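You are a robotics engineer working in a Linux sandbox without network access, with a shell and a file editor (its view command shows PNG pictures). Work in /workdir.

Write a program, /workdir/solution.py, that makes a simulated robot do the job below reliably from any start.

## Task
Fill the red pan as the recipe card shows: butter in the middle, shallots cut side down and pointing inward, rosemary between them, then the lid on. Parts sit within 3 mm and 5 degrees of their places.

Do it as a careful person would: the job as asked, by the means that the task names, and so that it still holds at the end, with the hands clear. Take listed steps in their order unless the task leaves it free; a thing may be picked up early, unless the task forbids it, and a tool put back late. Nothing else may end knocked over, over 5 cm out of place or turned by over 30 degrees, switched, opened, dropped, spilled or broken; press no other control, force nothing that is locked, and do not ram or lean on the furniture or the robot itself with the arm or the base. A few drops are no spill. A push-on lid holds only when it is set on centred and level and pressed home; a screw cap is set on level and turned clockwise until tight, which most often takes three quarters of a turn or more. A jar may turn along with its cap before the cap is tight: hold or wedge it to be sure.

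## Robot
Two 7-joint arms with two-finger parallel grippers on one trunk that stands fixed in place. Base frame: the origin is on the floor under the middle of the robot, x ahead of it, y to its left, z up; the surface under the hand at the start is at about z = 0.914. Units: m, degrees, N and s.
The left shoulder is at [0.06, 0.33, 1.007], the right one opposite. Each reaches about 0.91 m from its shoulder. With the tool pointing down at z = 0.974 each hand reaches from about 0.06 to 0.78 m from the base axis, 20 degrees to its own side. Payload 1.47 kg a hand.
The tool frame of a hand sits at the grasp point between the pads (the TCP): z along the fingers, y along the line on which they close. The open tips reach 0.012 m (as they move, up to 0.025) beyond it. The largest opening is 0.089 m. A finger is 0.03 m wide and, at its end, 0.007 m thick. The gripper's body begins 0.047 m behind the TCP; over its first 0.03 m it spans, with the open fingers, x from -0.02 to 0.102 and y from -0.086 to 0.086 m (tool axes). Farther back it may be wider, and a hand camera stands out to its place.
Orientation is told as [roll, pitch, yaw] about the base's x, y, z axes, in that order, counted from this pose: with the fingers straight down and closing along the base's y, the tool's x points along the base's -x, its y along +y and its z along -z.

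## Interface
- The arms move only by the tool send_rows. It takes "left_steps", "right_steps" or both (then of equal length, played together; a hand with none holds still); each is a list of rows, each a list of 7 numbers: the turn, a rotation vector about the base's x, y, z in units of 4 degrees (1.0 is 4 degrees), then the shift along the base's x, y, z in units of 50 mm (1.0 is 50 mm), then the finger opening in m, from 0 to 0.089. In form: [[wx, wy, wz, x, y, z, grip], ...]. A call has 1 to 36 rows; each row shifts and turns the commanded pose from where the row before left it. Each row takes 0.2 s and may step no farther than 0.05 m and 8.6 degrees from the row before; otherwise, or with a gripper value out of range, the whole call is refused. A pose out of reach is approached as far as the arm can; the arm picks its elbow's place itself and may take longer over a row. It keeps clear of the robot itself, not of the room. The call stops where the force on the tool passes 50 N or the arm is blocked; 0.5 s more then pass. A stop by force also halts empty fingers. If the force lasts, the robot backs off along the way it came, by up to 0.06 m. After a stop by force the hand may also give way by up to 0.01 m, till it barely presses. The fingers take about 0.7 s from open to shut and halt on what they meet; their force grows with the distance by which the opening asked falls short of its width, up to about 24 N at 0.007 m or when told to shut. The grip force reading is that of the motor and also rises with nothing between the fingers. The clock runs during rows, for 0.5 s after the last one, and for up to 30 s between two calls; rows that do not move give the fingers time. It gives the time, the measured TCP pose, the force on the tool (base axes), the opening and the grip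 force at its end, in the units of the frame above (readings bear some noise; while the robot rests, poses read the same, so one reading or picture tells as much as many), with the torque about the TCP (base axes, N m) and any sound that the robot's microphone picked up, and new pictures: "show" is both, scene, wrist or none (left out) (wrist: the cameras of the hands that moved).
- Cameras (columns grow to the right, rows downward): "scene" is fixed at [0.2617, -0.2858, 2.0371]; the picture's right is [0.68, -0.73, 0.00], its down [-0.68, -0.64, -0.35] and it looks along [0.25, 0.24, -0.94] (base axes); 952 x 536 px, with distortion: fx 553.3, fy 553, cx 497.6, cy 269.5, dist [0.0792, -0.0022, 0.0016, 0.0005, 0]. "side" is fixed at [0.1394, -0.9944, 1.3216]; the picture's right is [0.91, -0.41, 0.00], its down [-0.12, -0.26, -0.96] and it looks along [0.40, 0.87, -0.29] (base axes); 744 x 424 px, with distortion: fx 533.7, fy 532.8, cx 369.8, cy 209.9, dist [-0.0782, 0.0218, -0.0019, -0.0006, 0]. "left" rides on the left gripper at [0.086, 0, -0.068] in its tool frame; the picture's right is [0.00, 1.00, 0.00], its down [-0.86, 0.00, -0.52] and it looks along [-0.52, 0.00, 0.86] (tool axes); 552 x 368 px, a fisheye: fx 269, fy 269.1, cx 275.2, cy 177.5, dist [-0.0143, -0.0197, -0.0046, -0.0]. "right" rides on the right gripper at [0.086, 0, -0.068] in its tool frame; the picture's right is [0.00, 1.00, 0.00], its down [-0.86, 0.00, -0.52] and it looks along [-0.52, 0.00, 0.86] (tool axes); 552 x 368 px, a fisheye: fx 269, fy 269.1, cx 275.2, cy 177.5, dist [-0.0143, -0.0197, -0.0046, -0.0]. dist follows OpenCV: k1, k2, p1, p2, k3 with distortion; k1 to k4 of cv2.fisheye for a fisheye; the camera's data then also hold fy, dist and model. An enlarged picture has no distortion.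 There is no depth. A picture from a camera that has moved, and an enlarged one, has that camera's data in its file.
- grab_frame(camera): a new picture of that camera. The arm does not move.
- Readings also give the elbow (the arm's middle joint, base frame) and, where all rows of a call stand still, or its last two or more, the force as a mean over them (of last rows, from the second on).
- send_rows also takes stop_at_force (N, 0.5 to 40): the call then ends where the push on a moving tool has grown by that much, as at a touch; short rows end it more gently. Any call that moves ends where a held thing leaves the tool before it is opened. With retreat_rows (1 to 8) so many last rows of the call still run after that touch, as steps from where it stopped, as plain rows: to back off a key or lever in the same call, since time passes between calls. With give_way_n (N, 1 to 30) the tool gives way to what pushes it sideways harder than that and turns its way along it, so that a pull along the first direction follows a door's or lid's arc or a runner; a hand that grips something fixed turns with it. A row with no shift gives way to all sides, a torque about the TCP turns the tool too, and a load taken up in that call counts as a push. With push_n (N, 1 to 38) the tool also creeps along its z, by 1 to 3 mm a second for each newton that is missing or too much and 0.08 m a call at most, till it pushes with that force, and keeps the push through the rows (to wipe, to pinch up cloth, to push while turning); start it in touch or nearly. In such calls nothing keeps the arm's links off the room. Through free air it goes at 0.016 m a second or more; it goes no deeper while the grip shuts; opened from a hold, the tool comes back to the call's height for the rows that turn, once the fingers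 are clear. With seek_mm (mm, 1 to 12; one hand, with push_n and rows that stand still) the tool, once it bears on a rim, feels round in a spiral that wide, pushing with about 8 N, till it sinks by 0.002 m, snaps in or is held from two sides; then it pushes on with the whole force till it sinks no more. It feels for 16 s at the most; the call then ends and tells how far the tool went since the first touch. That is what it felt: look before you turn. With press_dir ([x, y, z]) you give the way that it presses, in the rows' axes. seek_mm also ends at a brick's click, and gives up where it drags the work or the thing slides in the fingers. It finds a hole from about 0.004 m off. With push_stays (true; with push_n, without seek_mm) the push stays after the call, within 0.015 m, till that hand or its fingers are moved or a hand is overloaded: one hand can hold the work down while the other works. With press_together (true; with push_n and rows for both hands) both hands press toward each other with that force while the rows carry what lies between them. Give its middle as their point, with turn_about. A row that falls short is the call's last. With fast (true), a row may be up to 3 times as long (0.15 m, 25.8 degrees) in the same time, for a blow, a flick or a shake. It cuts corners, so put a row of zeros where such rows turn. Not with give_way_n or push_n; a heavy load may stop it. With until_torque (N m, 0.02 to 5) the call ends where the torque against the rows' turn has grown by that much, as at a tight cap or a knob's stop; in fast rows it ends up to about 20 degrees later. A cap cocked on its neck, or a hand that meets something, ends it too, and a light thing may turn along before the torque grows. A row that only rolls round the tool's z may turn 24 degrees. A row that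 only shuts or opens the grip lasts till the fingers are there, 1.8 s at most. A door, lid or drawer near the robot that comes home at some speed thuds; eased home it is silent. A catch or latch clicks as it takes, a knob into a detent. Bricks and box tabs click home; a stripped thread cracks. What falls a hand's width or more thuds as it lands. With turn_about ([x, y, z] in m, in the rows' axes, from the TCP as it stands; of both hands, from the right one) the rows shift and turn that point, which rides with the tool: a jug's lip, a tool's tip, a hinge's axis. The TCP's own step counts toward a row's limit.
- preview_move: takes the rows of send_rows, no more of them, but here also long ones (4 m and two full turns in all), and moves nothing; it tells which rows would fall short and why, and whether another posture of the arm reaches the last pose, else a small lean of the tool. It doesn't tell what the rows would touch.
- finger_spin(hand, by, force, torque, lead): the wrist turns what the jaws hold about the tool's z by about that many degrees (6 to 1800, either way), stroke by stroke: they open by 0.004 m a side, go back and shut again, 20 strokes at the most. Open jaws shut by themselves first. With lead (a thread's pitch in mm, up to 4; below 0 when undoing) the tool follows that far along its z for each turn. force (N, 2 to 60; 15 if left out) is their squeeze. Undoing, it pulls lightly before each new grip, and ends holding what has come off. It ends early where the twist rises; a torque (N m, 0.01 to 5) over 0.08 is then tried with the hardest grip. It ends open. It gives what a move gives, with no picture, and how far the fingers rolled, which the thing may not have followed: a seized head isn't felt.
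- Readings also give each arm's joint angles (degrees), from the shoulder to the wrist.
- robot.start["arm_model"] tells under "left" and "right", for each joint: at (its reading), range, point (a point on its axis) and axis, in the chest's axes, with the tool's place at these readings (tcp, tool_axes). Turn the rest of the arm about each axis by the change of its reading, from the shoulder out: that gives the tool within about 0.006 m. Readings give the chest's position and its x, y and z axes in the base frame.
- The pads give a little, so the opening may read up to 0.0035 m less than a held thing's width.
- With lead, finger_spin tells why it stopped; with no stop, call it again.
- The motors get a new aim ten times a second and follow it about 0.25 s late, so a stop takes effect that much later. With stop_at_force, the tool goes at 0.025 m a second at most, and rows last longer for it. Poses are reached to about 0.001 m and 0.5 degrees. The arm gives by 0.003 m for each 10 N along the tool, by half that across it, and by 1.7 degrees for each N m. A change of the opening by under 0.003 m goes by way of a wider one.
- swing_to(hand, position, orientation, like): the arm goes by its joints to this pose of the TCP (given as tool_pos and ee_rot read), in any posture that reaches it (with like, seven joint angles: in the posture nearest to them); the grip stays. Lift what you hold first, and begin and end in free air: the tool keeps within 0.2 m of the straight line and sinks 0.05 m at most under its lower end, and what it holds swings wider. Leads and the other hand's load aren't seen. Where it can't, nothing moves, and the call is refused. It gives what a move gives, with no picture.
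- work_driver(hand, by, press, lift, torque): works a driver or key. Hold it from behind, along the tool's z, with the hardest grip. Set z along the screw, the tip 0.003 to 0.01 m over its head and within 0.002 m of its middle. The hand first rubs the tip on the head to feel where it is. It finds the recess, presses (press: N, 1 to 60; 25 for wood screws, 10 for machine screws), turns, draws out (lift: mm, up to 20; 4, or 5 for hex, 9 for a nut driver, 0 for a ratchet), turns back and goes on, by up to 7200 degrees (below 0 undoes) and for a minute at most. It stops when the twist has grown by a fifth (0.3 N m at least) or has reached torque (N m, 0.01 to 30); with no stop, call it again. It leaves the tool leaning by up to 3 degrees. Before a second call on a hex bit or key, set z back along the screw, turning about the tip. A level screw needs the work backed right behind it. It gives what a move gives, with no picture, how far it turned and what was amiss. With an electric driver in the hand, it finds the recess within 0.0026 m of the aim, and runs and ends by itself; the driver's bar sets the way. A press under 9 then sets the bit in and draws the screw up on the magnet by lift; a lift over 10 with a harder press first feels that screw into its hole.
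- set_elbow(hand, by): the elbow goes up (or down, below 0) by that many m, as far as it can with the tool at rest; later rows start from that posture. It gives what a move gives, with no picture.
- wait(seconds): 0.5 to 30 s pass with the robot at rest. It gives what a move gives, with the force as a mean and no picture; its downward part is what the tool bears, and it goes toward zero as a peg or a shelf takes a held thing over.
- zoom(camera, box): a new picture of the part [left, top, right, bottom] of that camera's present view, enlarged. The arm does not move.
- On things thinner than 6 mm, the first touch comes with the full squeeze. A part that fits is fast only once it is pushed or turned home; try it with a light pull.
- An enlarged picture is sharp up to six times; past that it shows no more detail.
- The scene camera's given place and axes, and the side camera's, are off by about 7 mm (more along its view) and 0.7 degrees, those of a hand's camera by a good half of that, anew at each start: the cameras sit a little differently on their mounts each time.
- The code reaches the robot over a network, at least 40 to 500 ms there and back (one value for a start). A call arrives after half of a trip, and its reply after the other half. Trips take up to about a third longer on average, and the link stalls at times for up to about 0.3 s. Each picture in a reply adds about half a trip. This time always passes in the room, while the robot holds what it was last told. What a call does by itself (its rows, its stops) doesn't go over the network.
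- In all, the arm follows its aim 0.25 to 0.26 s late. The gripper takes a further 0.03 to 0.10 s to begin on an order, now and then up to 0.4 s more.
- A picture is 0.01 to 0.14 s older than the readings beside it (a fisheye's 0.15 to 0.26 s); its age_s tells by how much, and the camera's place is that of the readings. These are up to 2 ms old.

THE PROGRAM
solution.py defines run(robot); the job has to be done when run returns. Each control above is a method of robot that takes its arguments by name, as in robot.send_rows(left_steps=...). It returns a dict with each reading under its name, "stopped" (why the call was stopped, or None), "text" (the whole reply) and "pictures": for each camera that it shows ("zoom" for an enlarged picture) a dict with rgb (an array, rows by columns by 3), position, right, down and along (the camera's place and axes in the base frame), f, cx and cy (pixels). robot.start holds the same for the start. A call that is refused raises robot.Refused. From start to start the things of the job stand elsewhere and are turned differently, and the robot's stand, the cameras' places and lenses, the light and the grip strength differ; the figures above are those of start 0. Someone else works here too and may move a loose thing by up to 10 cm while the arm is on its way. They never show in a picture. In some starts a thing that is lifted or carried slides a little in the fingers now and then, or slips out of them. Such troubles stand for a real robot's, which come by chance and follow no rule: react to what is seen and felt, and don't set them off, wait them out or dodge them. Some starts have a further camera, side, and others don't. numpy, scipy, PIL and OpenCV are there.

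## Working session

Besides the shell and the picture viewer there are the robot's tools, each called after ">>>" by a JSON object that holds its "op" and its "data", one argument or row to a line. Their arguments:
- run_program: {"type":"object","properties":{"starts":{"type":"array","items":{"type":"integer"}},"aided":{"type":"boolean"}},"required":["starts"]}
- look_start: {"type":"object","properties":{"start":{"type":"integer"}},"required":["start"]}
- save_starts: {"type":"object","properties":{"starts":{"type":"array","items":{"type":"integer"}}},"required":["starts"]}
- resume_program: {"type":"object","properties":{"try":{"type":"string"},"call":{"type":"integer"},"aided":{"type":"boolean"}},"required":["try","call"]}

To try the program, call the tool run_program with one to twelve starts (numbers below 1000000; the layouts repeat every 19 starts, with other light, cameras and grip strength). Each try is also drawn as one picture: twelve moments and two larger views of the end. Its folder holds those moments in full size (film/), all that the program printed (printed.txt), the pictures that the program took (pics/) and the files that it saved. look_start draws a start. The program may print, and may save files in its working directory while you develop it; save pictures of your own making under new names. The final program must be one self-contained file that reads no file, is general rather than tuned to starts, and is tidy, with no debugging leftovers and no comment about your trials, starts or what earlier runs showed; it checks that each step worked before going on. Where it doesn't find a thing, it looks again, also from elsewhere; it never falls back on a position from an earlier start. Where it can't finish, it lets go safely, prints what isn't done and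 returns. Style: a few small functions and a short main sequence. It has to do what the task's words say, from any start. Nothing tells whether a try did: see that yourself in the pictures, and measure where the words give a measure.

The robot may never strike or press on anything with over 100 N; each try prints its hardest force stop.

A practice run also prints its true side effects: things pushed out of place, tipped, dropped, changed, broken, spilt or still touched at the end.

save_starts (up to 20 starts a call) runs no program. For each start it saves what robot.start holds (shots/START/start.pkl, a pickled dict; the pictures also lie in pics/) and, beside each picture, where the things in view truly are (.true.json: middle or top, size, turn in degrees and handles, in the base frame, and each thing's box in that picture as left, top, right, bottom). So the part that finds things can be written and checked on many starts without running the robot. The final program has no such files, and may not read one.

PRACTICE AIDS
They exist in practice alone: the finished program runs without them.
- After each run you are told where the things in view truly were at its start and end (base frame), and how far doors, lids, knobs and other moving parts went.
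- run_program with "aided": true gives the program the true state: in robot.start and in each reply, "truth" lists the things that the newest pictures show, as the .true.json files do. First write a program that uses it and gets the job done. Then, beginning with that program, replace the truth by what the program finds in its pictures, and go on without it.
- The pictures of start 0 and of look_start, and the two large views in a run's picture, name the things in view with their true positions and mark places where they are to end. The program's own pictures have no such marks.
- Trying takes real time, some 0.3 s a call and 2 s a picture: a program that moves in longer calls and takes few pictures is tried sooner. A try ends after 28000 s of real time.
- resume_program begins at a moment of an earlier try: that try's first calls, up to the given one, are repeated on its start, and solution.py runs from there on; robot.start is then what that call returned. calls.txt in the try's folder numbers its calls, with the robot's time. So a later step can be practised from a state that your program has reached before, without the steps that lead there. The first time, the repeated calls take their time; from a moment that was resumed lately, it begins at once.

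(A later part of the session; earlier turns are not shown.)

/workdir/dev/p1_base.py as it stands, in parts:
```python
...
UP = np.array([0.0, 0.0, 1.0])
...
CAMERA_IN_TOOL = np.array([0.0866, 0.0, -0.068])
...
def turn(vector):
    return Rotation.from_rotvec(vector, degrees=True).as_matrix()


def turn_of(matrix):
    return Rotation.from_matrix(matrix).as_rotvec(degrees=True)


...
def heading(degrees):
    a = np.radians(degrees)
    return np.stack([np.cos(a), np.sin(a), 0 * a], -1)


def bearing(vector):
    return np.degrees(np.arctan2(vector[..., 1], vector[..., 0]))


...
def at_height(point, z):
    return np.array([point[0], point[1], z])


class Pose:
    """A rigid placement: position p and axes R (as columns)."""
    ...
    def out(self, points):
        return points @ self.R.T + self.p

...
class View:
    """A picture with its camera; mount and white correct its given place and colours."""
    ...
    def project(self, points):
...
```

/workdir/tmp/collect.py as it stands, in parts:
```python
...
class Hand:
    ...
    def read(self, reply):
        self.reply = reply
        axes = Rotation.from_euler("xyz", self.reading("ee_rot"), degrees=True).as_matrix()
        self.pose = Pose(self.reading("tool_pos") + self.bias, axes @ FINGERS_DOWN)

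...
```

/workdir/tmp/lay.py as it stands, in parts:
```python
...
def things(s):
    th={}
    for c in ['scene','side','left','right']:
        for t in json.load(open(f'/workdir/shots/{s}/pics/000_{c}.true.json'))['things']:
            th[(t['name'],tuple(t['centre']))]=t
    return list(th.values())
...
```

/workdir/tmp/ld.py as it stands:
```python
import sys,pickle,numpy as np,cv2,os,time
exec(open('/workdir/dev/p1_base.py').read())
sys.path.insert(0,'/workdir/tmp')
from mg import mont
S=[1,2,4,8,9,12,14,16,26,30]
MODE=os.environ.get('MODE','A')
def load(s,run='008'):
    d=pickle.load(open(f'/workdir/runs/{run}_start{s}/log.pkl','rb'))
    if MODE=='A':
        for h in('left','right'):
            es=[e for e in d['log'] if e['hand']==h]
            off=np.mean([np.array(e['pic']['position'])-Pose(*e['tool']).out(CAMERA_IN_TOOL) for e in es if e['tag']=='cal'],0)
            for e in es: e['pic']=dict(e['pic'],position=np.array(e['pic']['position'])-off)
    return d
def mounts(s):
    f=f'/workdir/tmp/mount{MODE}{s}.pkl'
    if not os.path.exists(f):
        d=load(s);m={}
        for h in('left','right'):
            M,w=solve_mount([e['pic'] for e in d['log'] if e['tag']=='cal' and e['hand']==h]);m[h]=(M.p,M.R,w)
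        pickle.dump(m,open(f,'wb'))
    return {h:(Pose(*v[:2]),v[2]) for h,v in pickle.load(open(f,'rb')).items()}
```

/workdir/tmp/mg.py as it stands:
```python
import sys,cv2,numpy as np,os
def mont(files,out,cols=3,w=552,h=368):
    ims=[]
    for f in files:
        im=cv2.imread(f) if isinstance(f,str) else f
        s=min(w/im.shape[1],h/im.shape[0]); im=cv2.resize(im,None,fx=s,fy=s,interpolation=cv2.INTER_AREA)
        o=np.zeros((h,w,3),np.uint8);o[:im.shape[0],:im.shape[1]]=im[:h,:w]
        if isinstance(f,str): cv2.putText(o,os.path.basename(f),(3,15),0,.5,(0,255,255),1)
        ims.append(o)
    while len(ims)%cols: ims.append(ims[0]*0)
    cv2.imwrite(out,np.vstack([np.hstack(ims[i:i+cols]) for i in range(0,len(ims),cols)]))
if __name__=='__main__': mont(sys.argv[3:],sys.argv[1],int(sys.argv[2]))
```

```bash
cd /workdir; ls runs/007_start7 runs/007_start7/film runs/006_start13 runs/006_start13/film runs/008_start1/film; cat runs/008_start1/printed.txt | head -50; python3 - <<'E'
import pickle
d=pickle.load(open('shots/0/start.pkl','rb'))
print(d.keys())
import pprint
pprint.pprint(d['arm_model'])
print(d['text'][:1500])
E
```

```text
runs/006_start13:
calls.txt
film
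film.png
log.pkl
pics
printed.txt
solution.py
x00_pre.png
x01_sha.png
x02_pre.png
x03_sha.png
x04_pre.png
x05_sha.png
x06_pre.png
x07_sha.png
x08_pre.png
x09_sha.png
x10_pre.png
x11_sha.png
x12_pre.png
x13_sha.png
x14_pre.png
x15_sha.png
x16_pre.png
x17_sha.png
x18_pre.png
x19_ros.png
x20_pre.png
x21_ros.png
x22_pre.png
x23_ros.png
x24_pre.png
x25_ros.png
x26_pre.png
x27_ros.png
x28_pre.png
x29_ros.png
x30_pre.png
x31_ros.png
x32_pre.png
x33_but.png
x34_pre.png
x35_but.png
x36_pre.png
x37_but.png

runs/006_start13/film:
00_0s.png
01_18s.png
02_42s.png
03_58s.png
04_76s.png
05_98s.png
06_125s.png
07_151s.png
08_179s.png
09_212s.png
10_265s.png
11_301s.png

runs/007_start7:
calls.txt
film
film.png
log.pkl
pics
printed.txt
solution.py

runs/007_start7/film:
00_0s.png
01_10s.png
02_22s.png
03_31s.png
04_52s.png
05_66s.png
06_81s.png
07_94s.png
08_106s.png
09_117s.png
10_142s.png
11_158s.png

runs/008_start1/film:
00_0s.png
01_9s.png
02_22s.png
03_29s.png
04_50s.png
05_61s.png
06_75s.png
07_88s.png
08_101s.png
09_108s.png
10_127s.png
11_142s.png
left [-1.    1.65 -1.61] [ 0.01 -0.28  0.3 ]
left touch [ 0.4427 -0.0384  0.9507] dz -0.5 [-0.6  0.3  0.3] [ 0.1 -1.2 -0.8]
[ 27.6 -38.9 -30.  108.8 -18.7 105.1 -36. ] [-0.0609  0.4212  1.267 ]
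[  5.2 -33.  -18.7 109.5 -10.2 101.8 -47.1] [-0.0591  0.3588  1.2784] None 95.6
right [1.56 2.56 1.48] [-0.37 -0.12  0.45]
lid 0.0 [ 14.3 -27.3 -47.7 118.  -20.1  81.6  11.3]
lid 0.0 [ 19.3 -23.4 -41.3 118.3 -15.5  80.1  21.6]
right touch [ 0.4601 -0.2755  0.9441] dz -0.1 [-0.4  0.  -0.3] [0.  1.1 1. ]
[ 34.  -40.8 -32.8 108.3 -21.8 106.5 -32.8] [-0.0542 -0.4431  1.2583]
[-1.000e-01 -3.140e+01 -1.580e+01  1.092e+02 -8.500e+00  1.013e+02
 -4.950e+01] [-0.0525 -0.3443  1.2837] None 142.0
dict_keys(['stopped', 'text', 'time_s', 'left_tool_pos', 'left_ee_rot', 'left_ft_force', 'left_wrist_torque', 'left_width', 'left_grip_force', 'left_joint angles', 'left_elbow', 'right_tool_pos', 'right_ee_rot', 'right_ft_force', 'right_wrist_torque', 'right_width', 'right_grip_force', 'right_joint angles', 'right_elbow', 'chest position', 'chest axes', 'pictures', 'arm_model'])
{'left': {'at': [51.7, -34.5, -17.06, 108.1, -9.86, 105.01, -145.08],
          'axis': [[0.0, 0.0, -1.0],
                   [0.7848, 0.6198, 0.0],
                   [0.351, -0.4445, -0.8241],
                   [0.6004, 0.7822, -0.1662],
                   [-0.792, 0.553, -0.2586],
                   [0.5726, 0.8198, -0.0007],
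                   [0.0007, 0.0004, 1.0]],
          'point': [[0.06, 0.33, 0.0],
                    [0.06, 0.33, 0.0],
                    [-0.0429, 0.4602, 0.2415],
                    [-0.0051, 0.4373, 0.2699],
                    [0.2576, 0.2702, 0.4322],
                    [0.2576, 0.2702, 0.4322],
                    [0.3198, 0.2266, 0.3352]],
          'range': [[-175.0, 175.0],
                    [-116.0, 118.0],
                    [-175.0, 175.0],
                    [-3.0, 181.0],
                    [-175.0, 175.0],
                    [-95.0, 178.0],
                    [-175.0, 175.0]],
          'slides': [False, False, False, False, False, False, False],
          'tcp': [0.3197, 0.2265, 0.1854],
          'tool_axes': [[-1.0, 0.0003, 0.0007],
                        [0.0003, 1.0, -0.0004],
                        [-0.0007, -0.0004, -1.0]]},
 'right': {'at': [34.29, -8.46, 2.3, 85.92, 0.35, 102.53, -143.33],
           'axis': [[0.0, 0.0, 1.0],
                    [-0.5634, 0.8262, 0.0],
                    [-0.1216, -0.0829, 0.9891],
                    [-0.5958, 0.8031, -0.0059],
                    [0.7833, 0.5826, 0.217],
                    [-0.5968, 0.8024, 0.0001],
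                    [0.0, 0.0001, -1.0]],
           'point': [[0.06, -0.33, 0.0],
                     [0.06, -0.33, 0.0],
                     [0.0244, -0.3543, 0.2898],
                     [0.0661, -0.3233, 0.2975],
                     [0.3206, -0.1334, 0.4475],
                     [0.3206, -0.1334, 0.4475],
                     [0.3815, -0.0881, 0.3505]],
           'range': [[-175.0, 175.0],
                     [-116.0, 118.0],
                     [-175.0, 175.0],
                     [-3.0, 181.0],
                     [-175.0, 175.0],
                     [-95.0, 178.0],
                     [-175.0, 175.0]],
           'slides': [False, False, False, False, False, False, False],
           'tcp': [0.3815, -0.088, 0.2007],
           'tool_axes': [[-1.0, 0.0004, 0.0],
                         [0.0004, 1.0, 0.0001],
                         [0.0, 0.0001, -1.0]]}}
time_s: 0.0
left_tool_pos: [0.3198, 0.2266, 1.1924]
left_ee_rot: [0.0, 0.0, 0.0]
left_ft_force: [0.7, -0.1, -0.2]
left_wrist_torque: [0.01, -0.01, -0.01]
left_width: 0.0887
left_grip_force: 0.0
left_joint angles: [51.7, -34.5, -17.1, 108.1, -9.9, 105.0, -145.1]
left_elbow: [-0.004, 0.4359, 1.2769]
right_tool_pos: [0.3812, -0.0881, 1.2077]
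right_ee_rot: [0.0, 0.0, 0.0]
right_ft_force: [-0.5, -0.1, -0.5]
right_wrist_torque: [-0.01, 0.01, -0.01]
right_width: 0.0887
right_grip_force: 0.0
right_joint angles: [34.3, -8.5, 2.3, 85.9, 0.4, 102.5, -143.3]
right_elbow: [0.0663, -0.323, 1.306]
chest position: [0.0, -0.0, 1.0069]
chest axes: [[1.0, -0.0002, 0.0], [0.0002, 1.0, 0.0], [0.0, 0.0, 1.0]]
```

View /workdir/runs/008_start1/film.png

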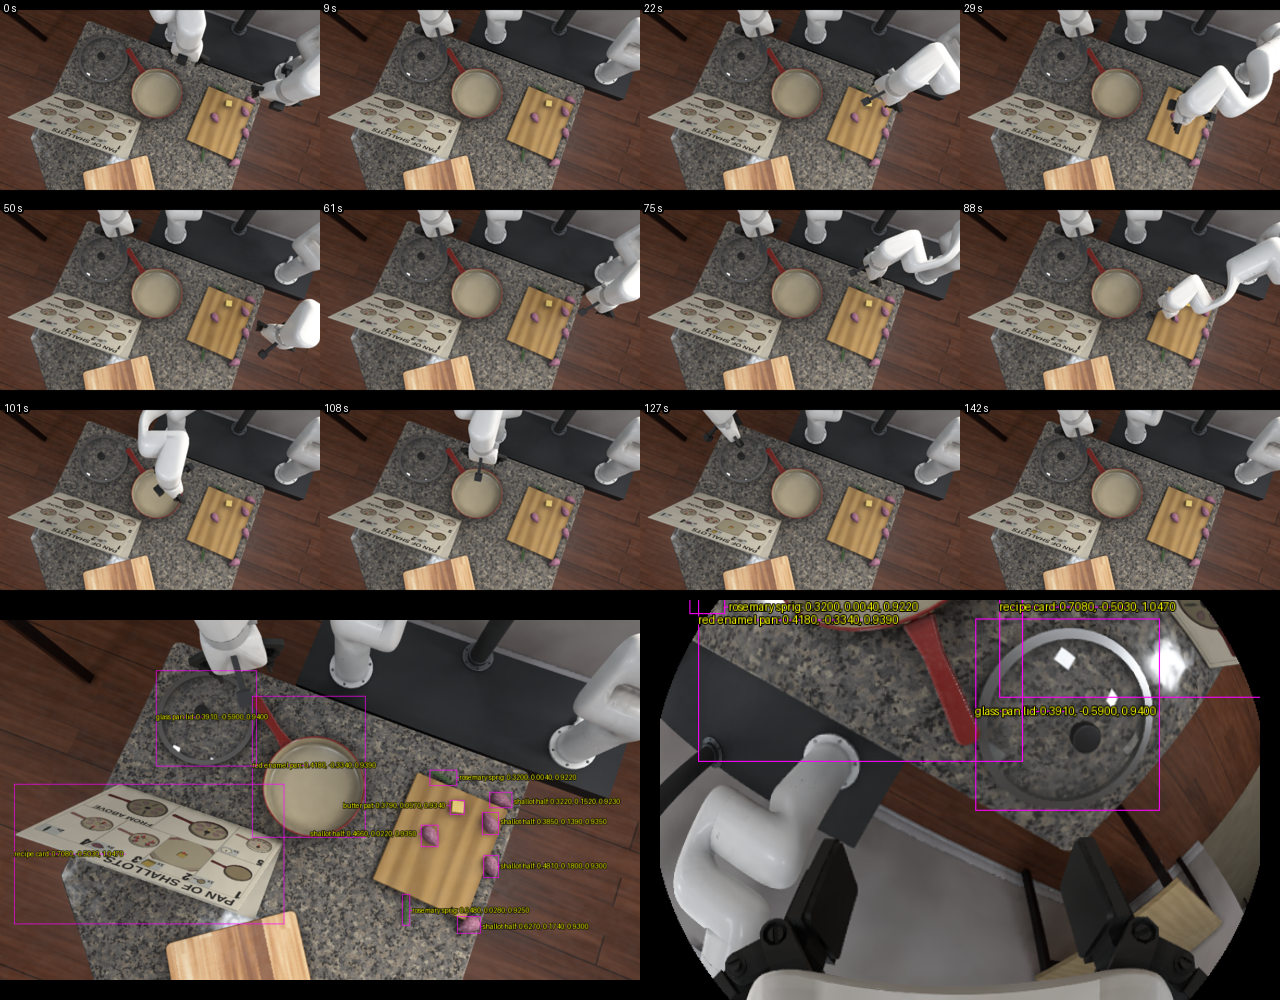

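```bash
cd /workdir; cat > tmp/d1.py <<'E'
exec(open('dev/p1_base.py').read())
import sys;sys.path.insert(0,'tmp')
from lay import things
def spare(sh,p,along):
    back=sh-(p-0.2467*along);h=back@along
    return .638-np.hypot(h,np.sqrt(back@back-h*h)-.076)
def need(sh,p,m=0.003):
    for l in range(0,80,2):
        a=-UP*np.cos(np.radians(l))+heading(bearing(p-sh))*np.sin(np.radians(l))
        if spare(sh,p-0.02*a+.02*UP,a)>m: return l
    return 99
SH={'L':np.array([.06,.33,1.007]),'R':np.array([.06,-.33,1.007])}
for s in range(19):
    T=things(s);t=[t for t in T if 'enamel' in t['name']][0];pan=at_height(np.array(t['centre'])-.0725*heading(t['yaw']),.922)
    lid=[t for t in T if 'lid' in t['name']];b=[t for t in T if 'board' in t['name']][0]
    o=[]
    for a,r in((0,0),(0,.073),(51.4,.073),(-51.4,.073),(154.3,.073),(-154.3,.073),(102.9,.064),(-102.9,.064)):
        p=pan+r*heading(t['yaw']+a);o.append('%2d/%2d'%(need(SH['R'],p),need(SH['L'],p)))
    print('%2d pan %.2f %.2f %4d'%(s,*pan[:2],t['yaw']),'board %.2f %.2f'%tuple(b['centre'][:2]),' '.join(o),'lid',need(SH['R'],at_height(lid[0]['centre'],.952)) if lid else '?',need(SH['R'],at_height(pan,1.0)))
E
python3 tmp/d1.py
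```

```text
 0 pan 0.56 -0.12 -125 board 0.53 0.17  0/ 0  0/ 4  0/14  0/ 0  0/ 6  0/ 0  0/12  0/ 0 lid 0 0
 1 pan 0.46 -0.27 -125 board 0.47 0.05  0/10  0/16  0/24  0/ 4  0/12  0/ 0  0/22  0/ 0 lid 0 0
 2 pan 0.61 -0.18 -125 board 0.58 0.11  0/14  0/18  0/28  0/ 4  0/20  0/ 8  0/28  0/ 2 lid 0 0
 3 pan 0.55 -0.24 -124 board 0.60 0.09  0/16  0/20  0/30  0/ 6  0/18  0/ 6  0/28  0/ 2 lid 0 0
 4 pan 0.56 -0.22 -125 board 0.52 0.10  0/14  0/18  0/30  0/ 6  0/18  0/ 6  0/28  0/ 2 lid 0 0
 5 pan 0.61 -0.23 -125 board 0.58 0.06  0/22  0/26  0/38  0/12  0/26  0/14  0/36  0/ 8 lid 0 0
 6 pan 0.50 -0.08 -121 board 0.48 0.21  0/ 0  0/ 0  0/ 0  0/ 0  0/ 0  0/ 0  0/ 0  0/ 0 lid 0 0
 7 pan 0.73 -0.16  -79 board 0.50 0.07  4/34  4/52 14/62  0/34 12/28  0/18 16/44  0/22 lid 36 10
 8 pan 0.46 -0.17 -125 board 0.43 0.11  0/ 0  0/ 0  0/ 8  0/ 0  0/ 0  0/ 0  0/ 6  0/ 0 lid 0 0
 9 pan 0.56 -0.17 -125 board 0.53 0.11  0/ 8  0/10  0/20  0/ 0  0/12  0/ 0  0/20  0/ 0 lid 0 0
10 pan 0.51 -0.12 -125 board 0.48 0.20  0/ 0  0/ 0  0/ 6  0/ 0  0/ 0  0/ 0  0/ 6  0/ 0 lid 0 0
11 pan 0.51 -0.12 -125 board 0.47 0.17  0/ 0  0/ 0  0/ 6  0/ 0  0/ 0  0/ 0  0/ 6  0/ 0 lid 0 0
12 pan 0.61 -0.13 -125 board 0.58 0.16  0/ 8  0/10  0/20  0/ 0  0/14  0/ 2  0/20  0/ 0 lid 0 0
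13 pan 0.56 -0.18 -123 board 0.53 0.11  0/ 8  0/12  0/22  0/ 0  0/12  0/ 0  0/20  0/ 0 lid 0 0
14 pan 0.50 -0.18 -123 board 0.48 0.14  0/ 0  0/ 6  0/14  0/ 0  0/ 4  0/ 0  0/12  0/ 0 lid 0 0
15 pan 0.61 -0.12 -125 board 0.58 0.16  0/ 8  0/10  0/20  0/ 0  0/14  0/ 2  0/20  0/ 0 lid 0 0
16 pan 0.46 -0.13 -120 board 0.43 0.16  0/ 0  0/ 0  0/ 2  0/ 0  0/ 0  0/ 0  0/ 0  0/ 0 lid 0 0
17 pan 0.66 -0.17 -125 board 0.63 0.11  0/22  0/24  0/38  0/12  4/28  0/16  0/38  0/10 lid 0 0
18 pan 0.50 -0.14 -126 board 0.48 0.16  0/ 0  0/ 0  0/ 8  0/ 0  0/ 0  0/ 0  0/ 6  0/ 0 lid 0 0
```

```bash
cd /workdir; cat > tmp/d2.py <<'E'
exec(open('/workdir/tmp/ld.py').read())
for s in S[:6]:
    d=pickle.load(open(f'/workdir/runs/008_start{s}/log.pkl','rb'))
    for h in('left','right'):
        es=[e for e in d['log'] if e['hand']==h]
        o=np.array([np.array(e['pic']['position'])-Pose(*e['tool']).out(CAMERA_IN_TOOL) for e in es])*1000
        r=np.array([turn_of(Pose(*e['tool']).R.T@View(e['pic']).pose.R@turn([0,0,-90])) for e in es])
        print(s,h,np.round(o.mean(0),2),np.round(o.std(0),2),np.round(r.mean(0),2),np.round(r.std(0),2))
print({k:v for k,v in es[0]['pic'].items() if k!='rgb'})
import json,glob
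from lay import things
for s in range(19):
    for f in glob.glob(f'runs/008_start{s}/log.pkl'):
        for t in pickle.load(open(f,'rb'))['truth']:
            if 'card' in t['name']: print(s,t)
    for t in things(s):
        if 'card' in t['name']: print(s,t)
E
python3 tmp/d2.py; cat runs/006_start13/printed.txt | cut -c1-170 | head -40
```

```text
1 left [ 0.32 -1.21 -0.91] [0.11 0.2  0.15] [-5.000e-02 -3.114e+01 -1.000e-02] [0.04 0.04 0.03]
1 right [0.04 1.14 1.02] [0.14 0.08 0.13] [-4.000e-02 -3.112e+01 -1.000e-02] [0.06 0.04 0.02]
2 left [-1.12 -0.73 -0.84] [0.14 0.19 0.17] [-0.000e+00 -3.116e+01 -3.000e-02] [0.03 0.03 0.02]
2 right [1.02 0.3  1.02] [0.09 0.1  0.1 ] [ 1.000e-02 -3.117e+01 -3.000e-02] [0.03 0.03 0.04]
4 left [ 1.19  0.02 -0.78] [0.17 0.15 0.14] [  0.   -31.1    0.07] [0.04 0.05 0.03]
4 right [-0.97  0.43  1.03] [0.14 0.17 0.22] [-2.000e-02 -3.111e+01  5.000e-02] [0.05 0.03 0.03]
8 left [ 0.44 -0.95 -0.74] [0.16 0.14 0.15] [ 1.000e-02 -3.119e+01 -4.000e-02] [0.04 0.03 0.03]
8 right [-0.09  0.97  0.85] [0.05 0.11 0.21] [ 1.000e-02 -3.117e+01 -8.000e-02] [0.06 0.03 0.02]
9 left [-0.72  0.63 -0.66] [0.15 0.19 0.19] [ 3.000e-02 -3.117e+01 -3.000e-02] [0.04 0.05 0.03]
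9 right [ 0.4  -0.79  0.68] [0.1  0.13 0.15] [  0.04 -31.18  -0.05] [0.05 0.06 0.03]
12 left [-0.14  1.2  -0.83] [0.15 0.16 0.19] [ 9.000e-02 -3.114e+01  3.000e-02] [0.05 0.03 0.04]
12 right [-0.23 -0.92  0.98] [0.14 0.17 0.07] [ 8.000e-02 -3.113e+01  3.000e-02] [0.07 0.06 0.02]
{'position': array([ 0.4914, -0.0548,  1.2295]), 'right': array([0.3322, 0.9432, 0.0051]), 'down': array([ 0.807 , -0.287 ,  0.5161]), 'along': array([ 0.4882, -0.1673, -0.8566]), 'f': 269.0, 'cx': 275.2, 'cy': 177.5, 'fy': 269.1, 'dist': array([-0.0143, -0.0197, -0.0046, -0.    ]), 'model': 'fisheye', 'age_s': 0.165}
1 {'name': 'recipe card', 'centre': [0.708, -0.503, 1.047], 'size': [0.42, 0.193, 0.265], 'yaw': -88.0, 'tilt': 0, 'foot_top_z': [0.914, 1.179]}
8 {'name': 'recipe card', 'centre': [0.699, -0.425, 1.047], 'size': [0.42, 0.193, 0.265], 'yaw': -90.0, 'tilt': 0, 'foot_top_z': [0.914, 1.179]}
14 {'name': 'recipe card', 'centre': [0.749, -0.425, 1.047], 'size': [0.42, 0.193, 0.265], 'yaw': -90.0, 'tilt': 0, 'foot_top_z': [0.914, 1.179]}
16 {'name': 'recipe card', 'centre': [0.707, -0.364, 1.047], 'size': [0.42, 0.193, 0.265], 'yaw': -92.0, 'tilt': 0, 'foot_top_z': [0.914, 1.179]}
shallot h0.001 dy0 off-0.007 sq0.004 ([0.479, 0.177, 0.935], 22.0, 0) 
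    shut ([0.479, 0.178, 0.936], 23.0, 1) (0.0333, 11.0) 
    up ([0.478, 0.177, 0.986], 23.0, 1) (0.0333, 10.1, [-0.1, 0.9, -0.5]) 
    end ([0.478, 0.177, 0.935], 23.0, 0)
shallot h0.005 dy0 off-0.007 sq0.006 ([0.478, 0.177, 0.935], 23.0, 0) 
    shut ([0.478, 0.177, 0.935], 23.0, 0) (0.0309, 9.7) 
    up ([0.478, 0.177, 0.985], 23.0, 0) (0.0309, 10.6, [-0.7, 0.3, -0.5]) 
    end ([0.478, 0.177, 0.935], 23.0, 0)
shallot h0.009 dy0 off-0.007 sq0.009 ([0.478, 0.177, 0.935], 23.0, 0) 
    shut ([0.479, 0.176, 0.935], 22.0, 1) (0.0264, 2.9) 
    up ([0.478, 0.176, 0.935], 22.0, 0) (0.0254, 0.5, [0.2, -0.4, 2.4]) 
    end ([0.477, 0.176, 0.935], 22.0, 0)
shallot h0.0125 dy0 off-0.007 sq0.014 ([0.477, 0.176, 0.935], 22.0, 0) 
    shut ([0.477, 0.177, 0.935], 21.0, 0) (0.0201, 0.4) 
    up ([0.477, 0.177, 0.935], 21.0, 0) (0.0201, 0.0, [-0.3, 0.6, -0.6]) 
    end ([0.477, 0.176, 0.935], 21.0, 0)
shallot h0.001 dy0 off0.008 sq0.004 ([0.477, 0.176, 0.935], 21.0, 0) 
    shut ([0.477, 0.176, 0.935], 21.0, 0) (0.0324, 7.9) 
    up ([0.478, 0.176, 0.985], 22.0, 0) (0.0324, 7.9, [0.3, 0.3, -0.2]) 
    end ([0.476, 0.176, 0.935], 22.0, 0)
shallot h0.001 dy20 off-0.005 sq0.004 ([0.476, 0.176, 0.935], 22.0, 0) 
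    shut ([0.476, 0.176, 0.935], 22.0, 0) (0.0347, 16.3) 
    up ([0.477, 0.176, 0.986], 21.0, 0) (0.0347, 16.0, [0.2, 0.0, -0.4]) 
    end ([0.477, 0.176, 0.935], 22.0, 0)
shallot h0.001 dy45 off-0.003 sq0.004 ([0.477, 0.176, 0.935], 22.0, 0) 
    shut ([0.477, 0.177, 0.936], 26.0, 1) (0.0391, 23.1) 
    up ([0.479, 0.177, 0.984], 27.0, 2) (0.0389, 27.3, [0.3, 0.1, 0.3]) 
    end ([0.479, 0.177, 0.935], 27.0, 0)
shallot h0.001 dy90 off0 sq0.005 ([0.479, 0.177, 0.935], 27.0, 0) 
    shut ([0.48, 0.178, 0.936], 27.0, 1) (0.0495, 2.6) 
    up ([0.48, 0.178, 0.935], 27.0, 0) (0.0484, 0.1, [0.0, 0.2, 0.0]) 
    end ([0.482, 0.179, 0.935], 27.0, 0)
shallot h0.001 dy0 off-0.007 sq0.03 ([0.482, 0.179, 0.935], 27.0, 0) 
    shut ([0.482, 0.179, 0.936], 27.0, 1) (0.0323, 28.1) 
    up ([0.481, 0.179, 0.984], 27.0, 4) (0.0322, 28.4, [-0.2, -0.5, -0.3]) 
    end ([0.481, 0.18, 0.935], 28.0, 0)
rosem h0.001 dy0 off0 sq0.004 ([0.56, 0.051, 0.934], -84.0, 0) 
    shut ([0.56, 0.05, 0.934], -84.0, 1) (0.016, 13.3) 
    up ([0.561, 0.051, 0.982], -84.0, 1) (0.016, 13.0, [-0.1, -0.4, 0.3]) 
    end ([0.56, 0.05, 0.934], -84.0, 0)
```

```bash
cd /workdir; cat > tmp/d3.py <<'E'
exec(open('/workdir/tmp/ld.py').read())
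from lay import things
ims=[]
for s in range(19):
    d=pickle.load(open(f'shots/{s}/start.pkl','rb'))
    if 'side' not in d['pictures']: continue
    lid=[t for t in things(s) if 'lid' in t['name']][0]
    v=View(d['pictures']['side']);u=v.project(np.array(lid['centre']))
    ray=v.pose.p-lid['centre'];print(s,np.round(u),np.degrees(np.arcsin(ray[2]/np.linalg.norm(ray))),np.linalg.norm(ray))
    M=np.float32([[4,0,320-4*u[0]],[0,4,160-4*u[1]]])
    ims.append(cv2.warpAffine(d['pictures']['side']['rgb'][:,:,::-1].copy(),M,(640,320),flags=cv2.INTER_CUBIC))
ims=ims[:9]
while len(ims)%3: ims.append(ims[0]*0)
cv2.imwrite('tmp/a.png',np.vstack([np.hstack(ims[i:i+3]) for i in range(0,len(ims),3)]))
E
python3 tmp/d3.py
```

```text
0 [432. 317.] 27.84439942919605 0.8170047001088795
1 [372. 299.] 23.635507817262 1.038120493969751
2 [424. 283.] 21.934356943484545 1.1661274201389829
3 [404. 335.] 41.96501048464189 0.7656914522181896
4 [370. 339.] 37.73966628732027 0.7477845879663474
5 [432. 324.] 24.307863136579943 0.735352289722416
6 [439. 320.] 35.59755116289065 0.8344096056494077
7 [418. 323.] 27.536006258268166 0.7386883172218173
8 [377. 295.] 26.235819750547925 1.0692956326479595
9 [406. 294.] 24.125052547653404 1.1043977408524521
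10 [367. 302.] 33.690940430518154 1.1468996512337077
11 [435. 334.] 32.05972941274403 0.7611109314679432
12 [459. 320.] 25.78537603567171 0.8004573942440659
13 [442. 313.] 34.46082977441383 0.8617235983771131
14 [415. 292.] 27.76363215598866 1.1708257812330578
15 [457. 313.] 33.62490394966205 0.8525453536322862
16 [439. 317.] 27.024135208994494 0.7931935261964762
17 [478. 189.] 15.128620808779763 1.2736278459581512
18 [446. 322.] 28.296219105984356 0.8111299156115499
```

View /workdir/tmp/a.png

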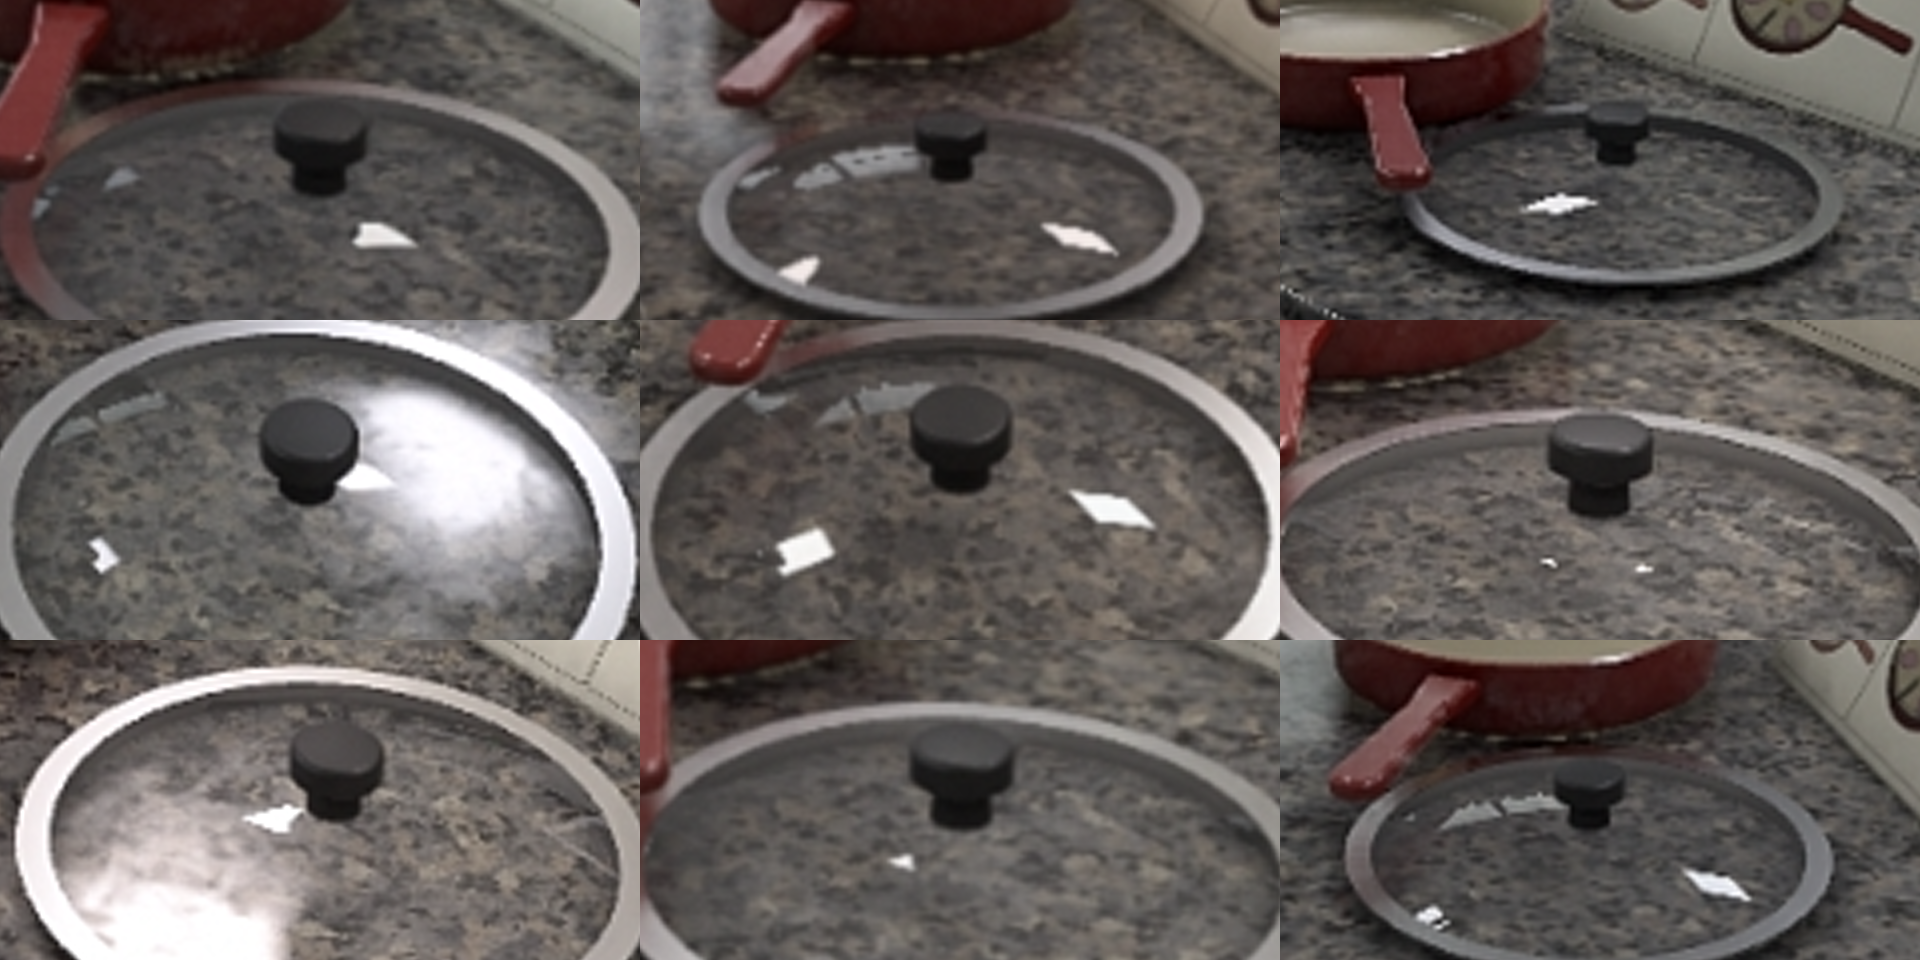

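```bash
cd /workdir; ls -la dev solution.py
```

```text
-rw-r--r-- 1 agent agent 16182 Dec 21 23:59 solution.py

dev:
total 44
drwxr-xr-x 2 agent agent  4096 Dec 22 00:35 .
drwxr-xr-x 8 agent agent  4096 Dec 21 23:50 ..
-rw-r--r-- 1 agent agent  8277 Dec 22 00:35 p1_base.py
-rw-r--r-- 1 agent agent  5557 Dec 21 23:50 p2_hand.py
-rw-r--r-- 1 agent agent 13989 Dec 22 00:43 p3_see.py
```

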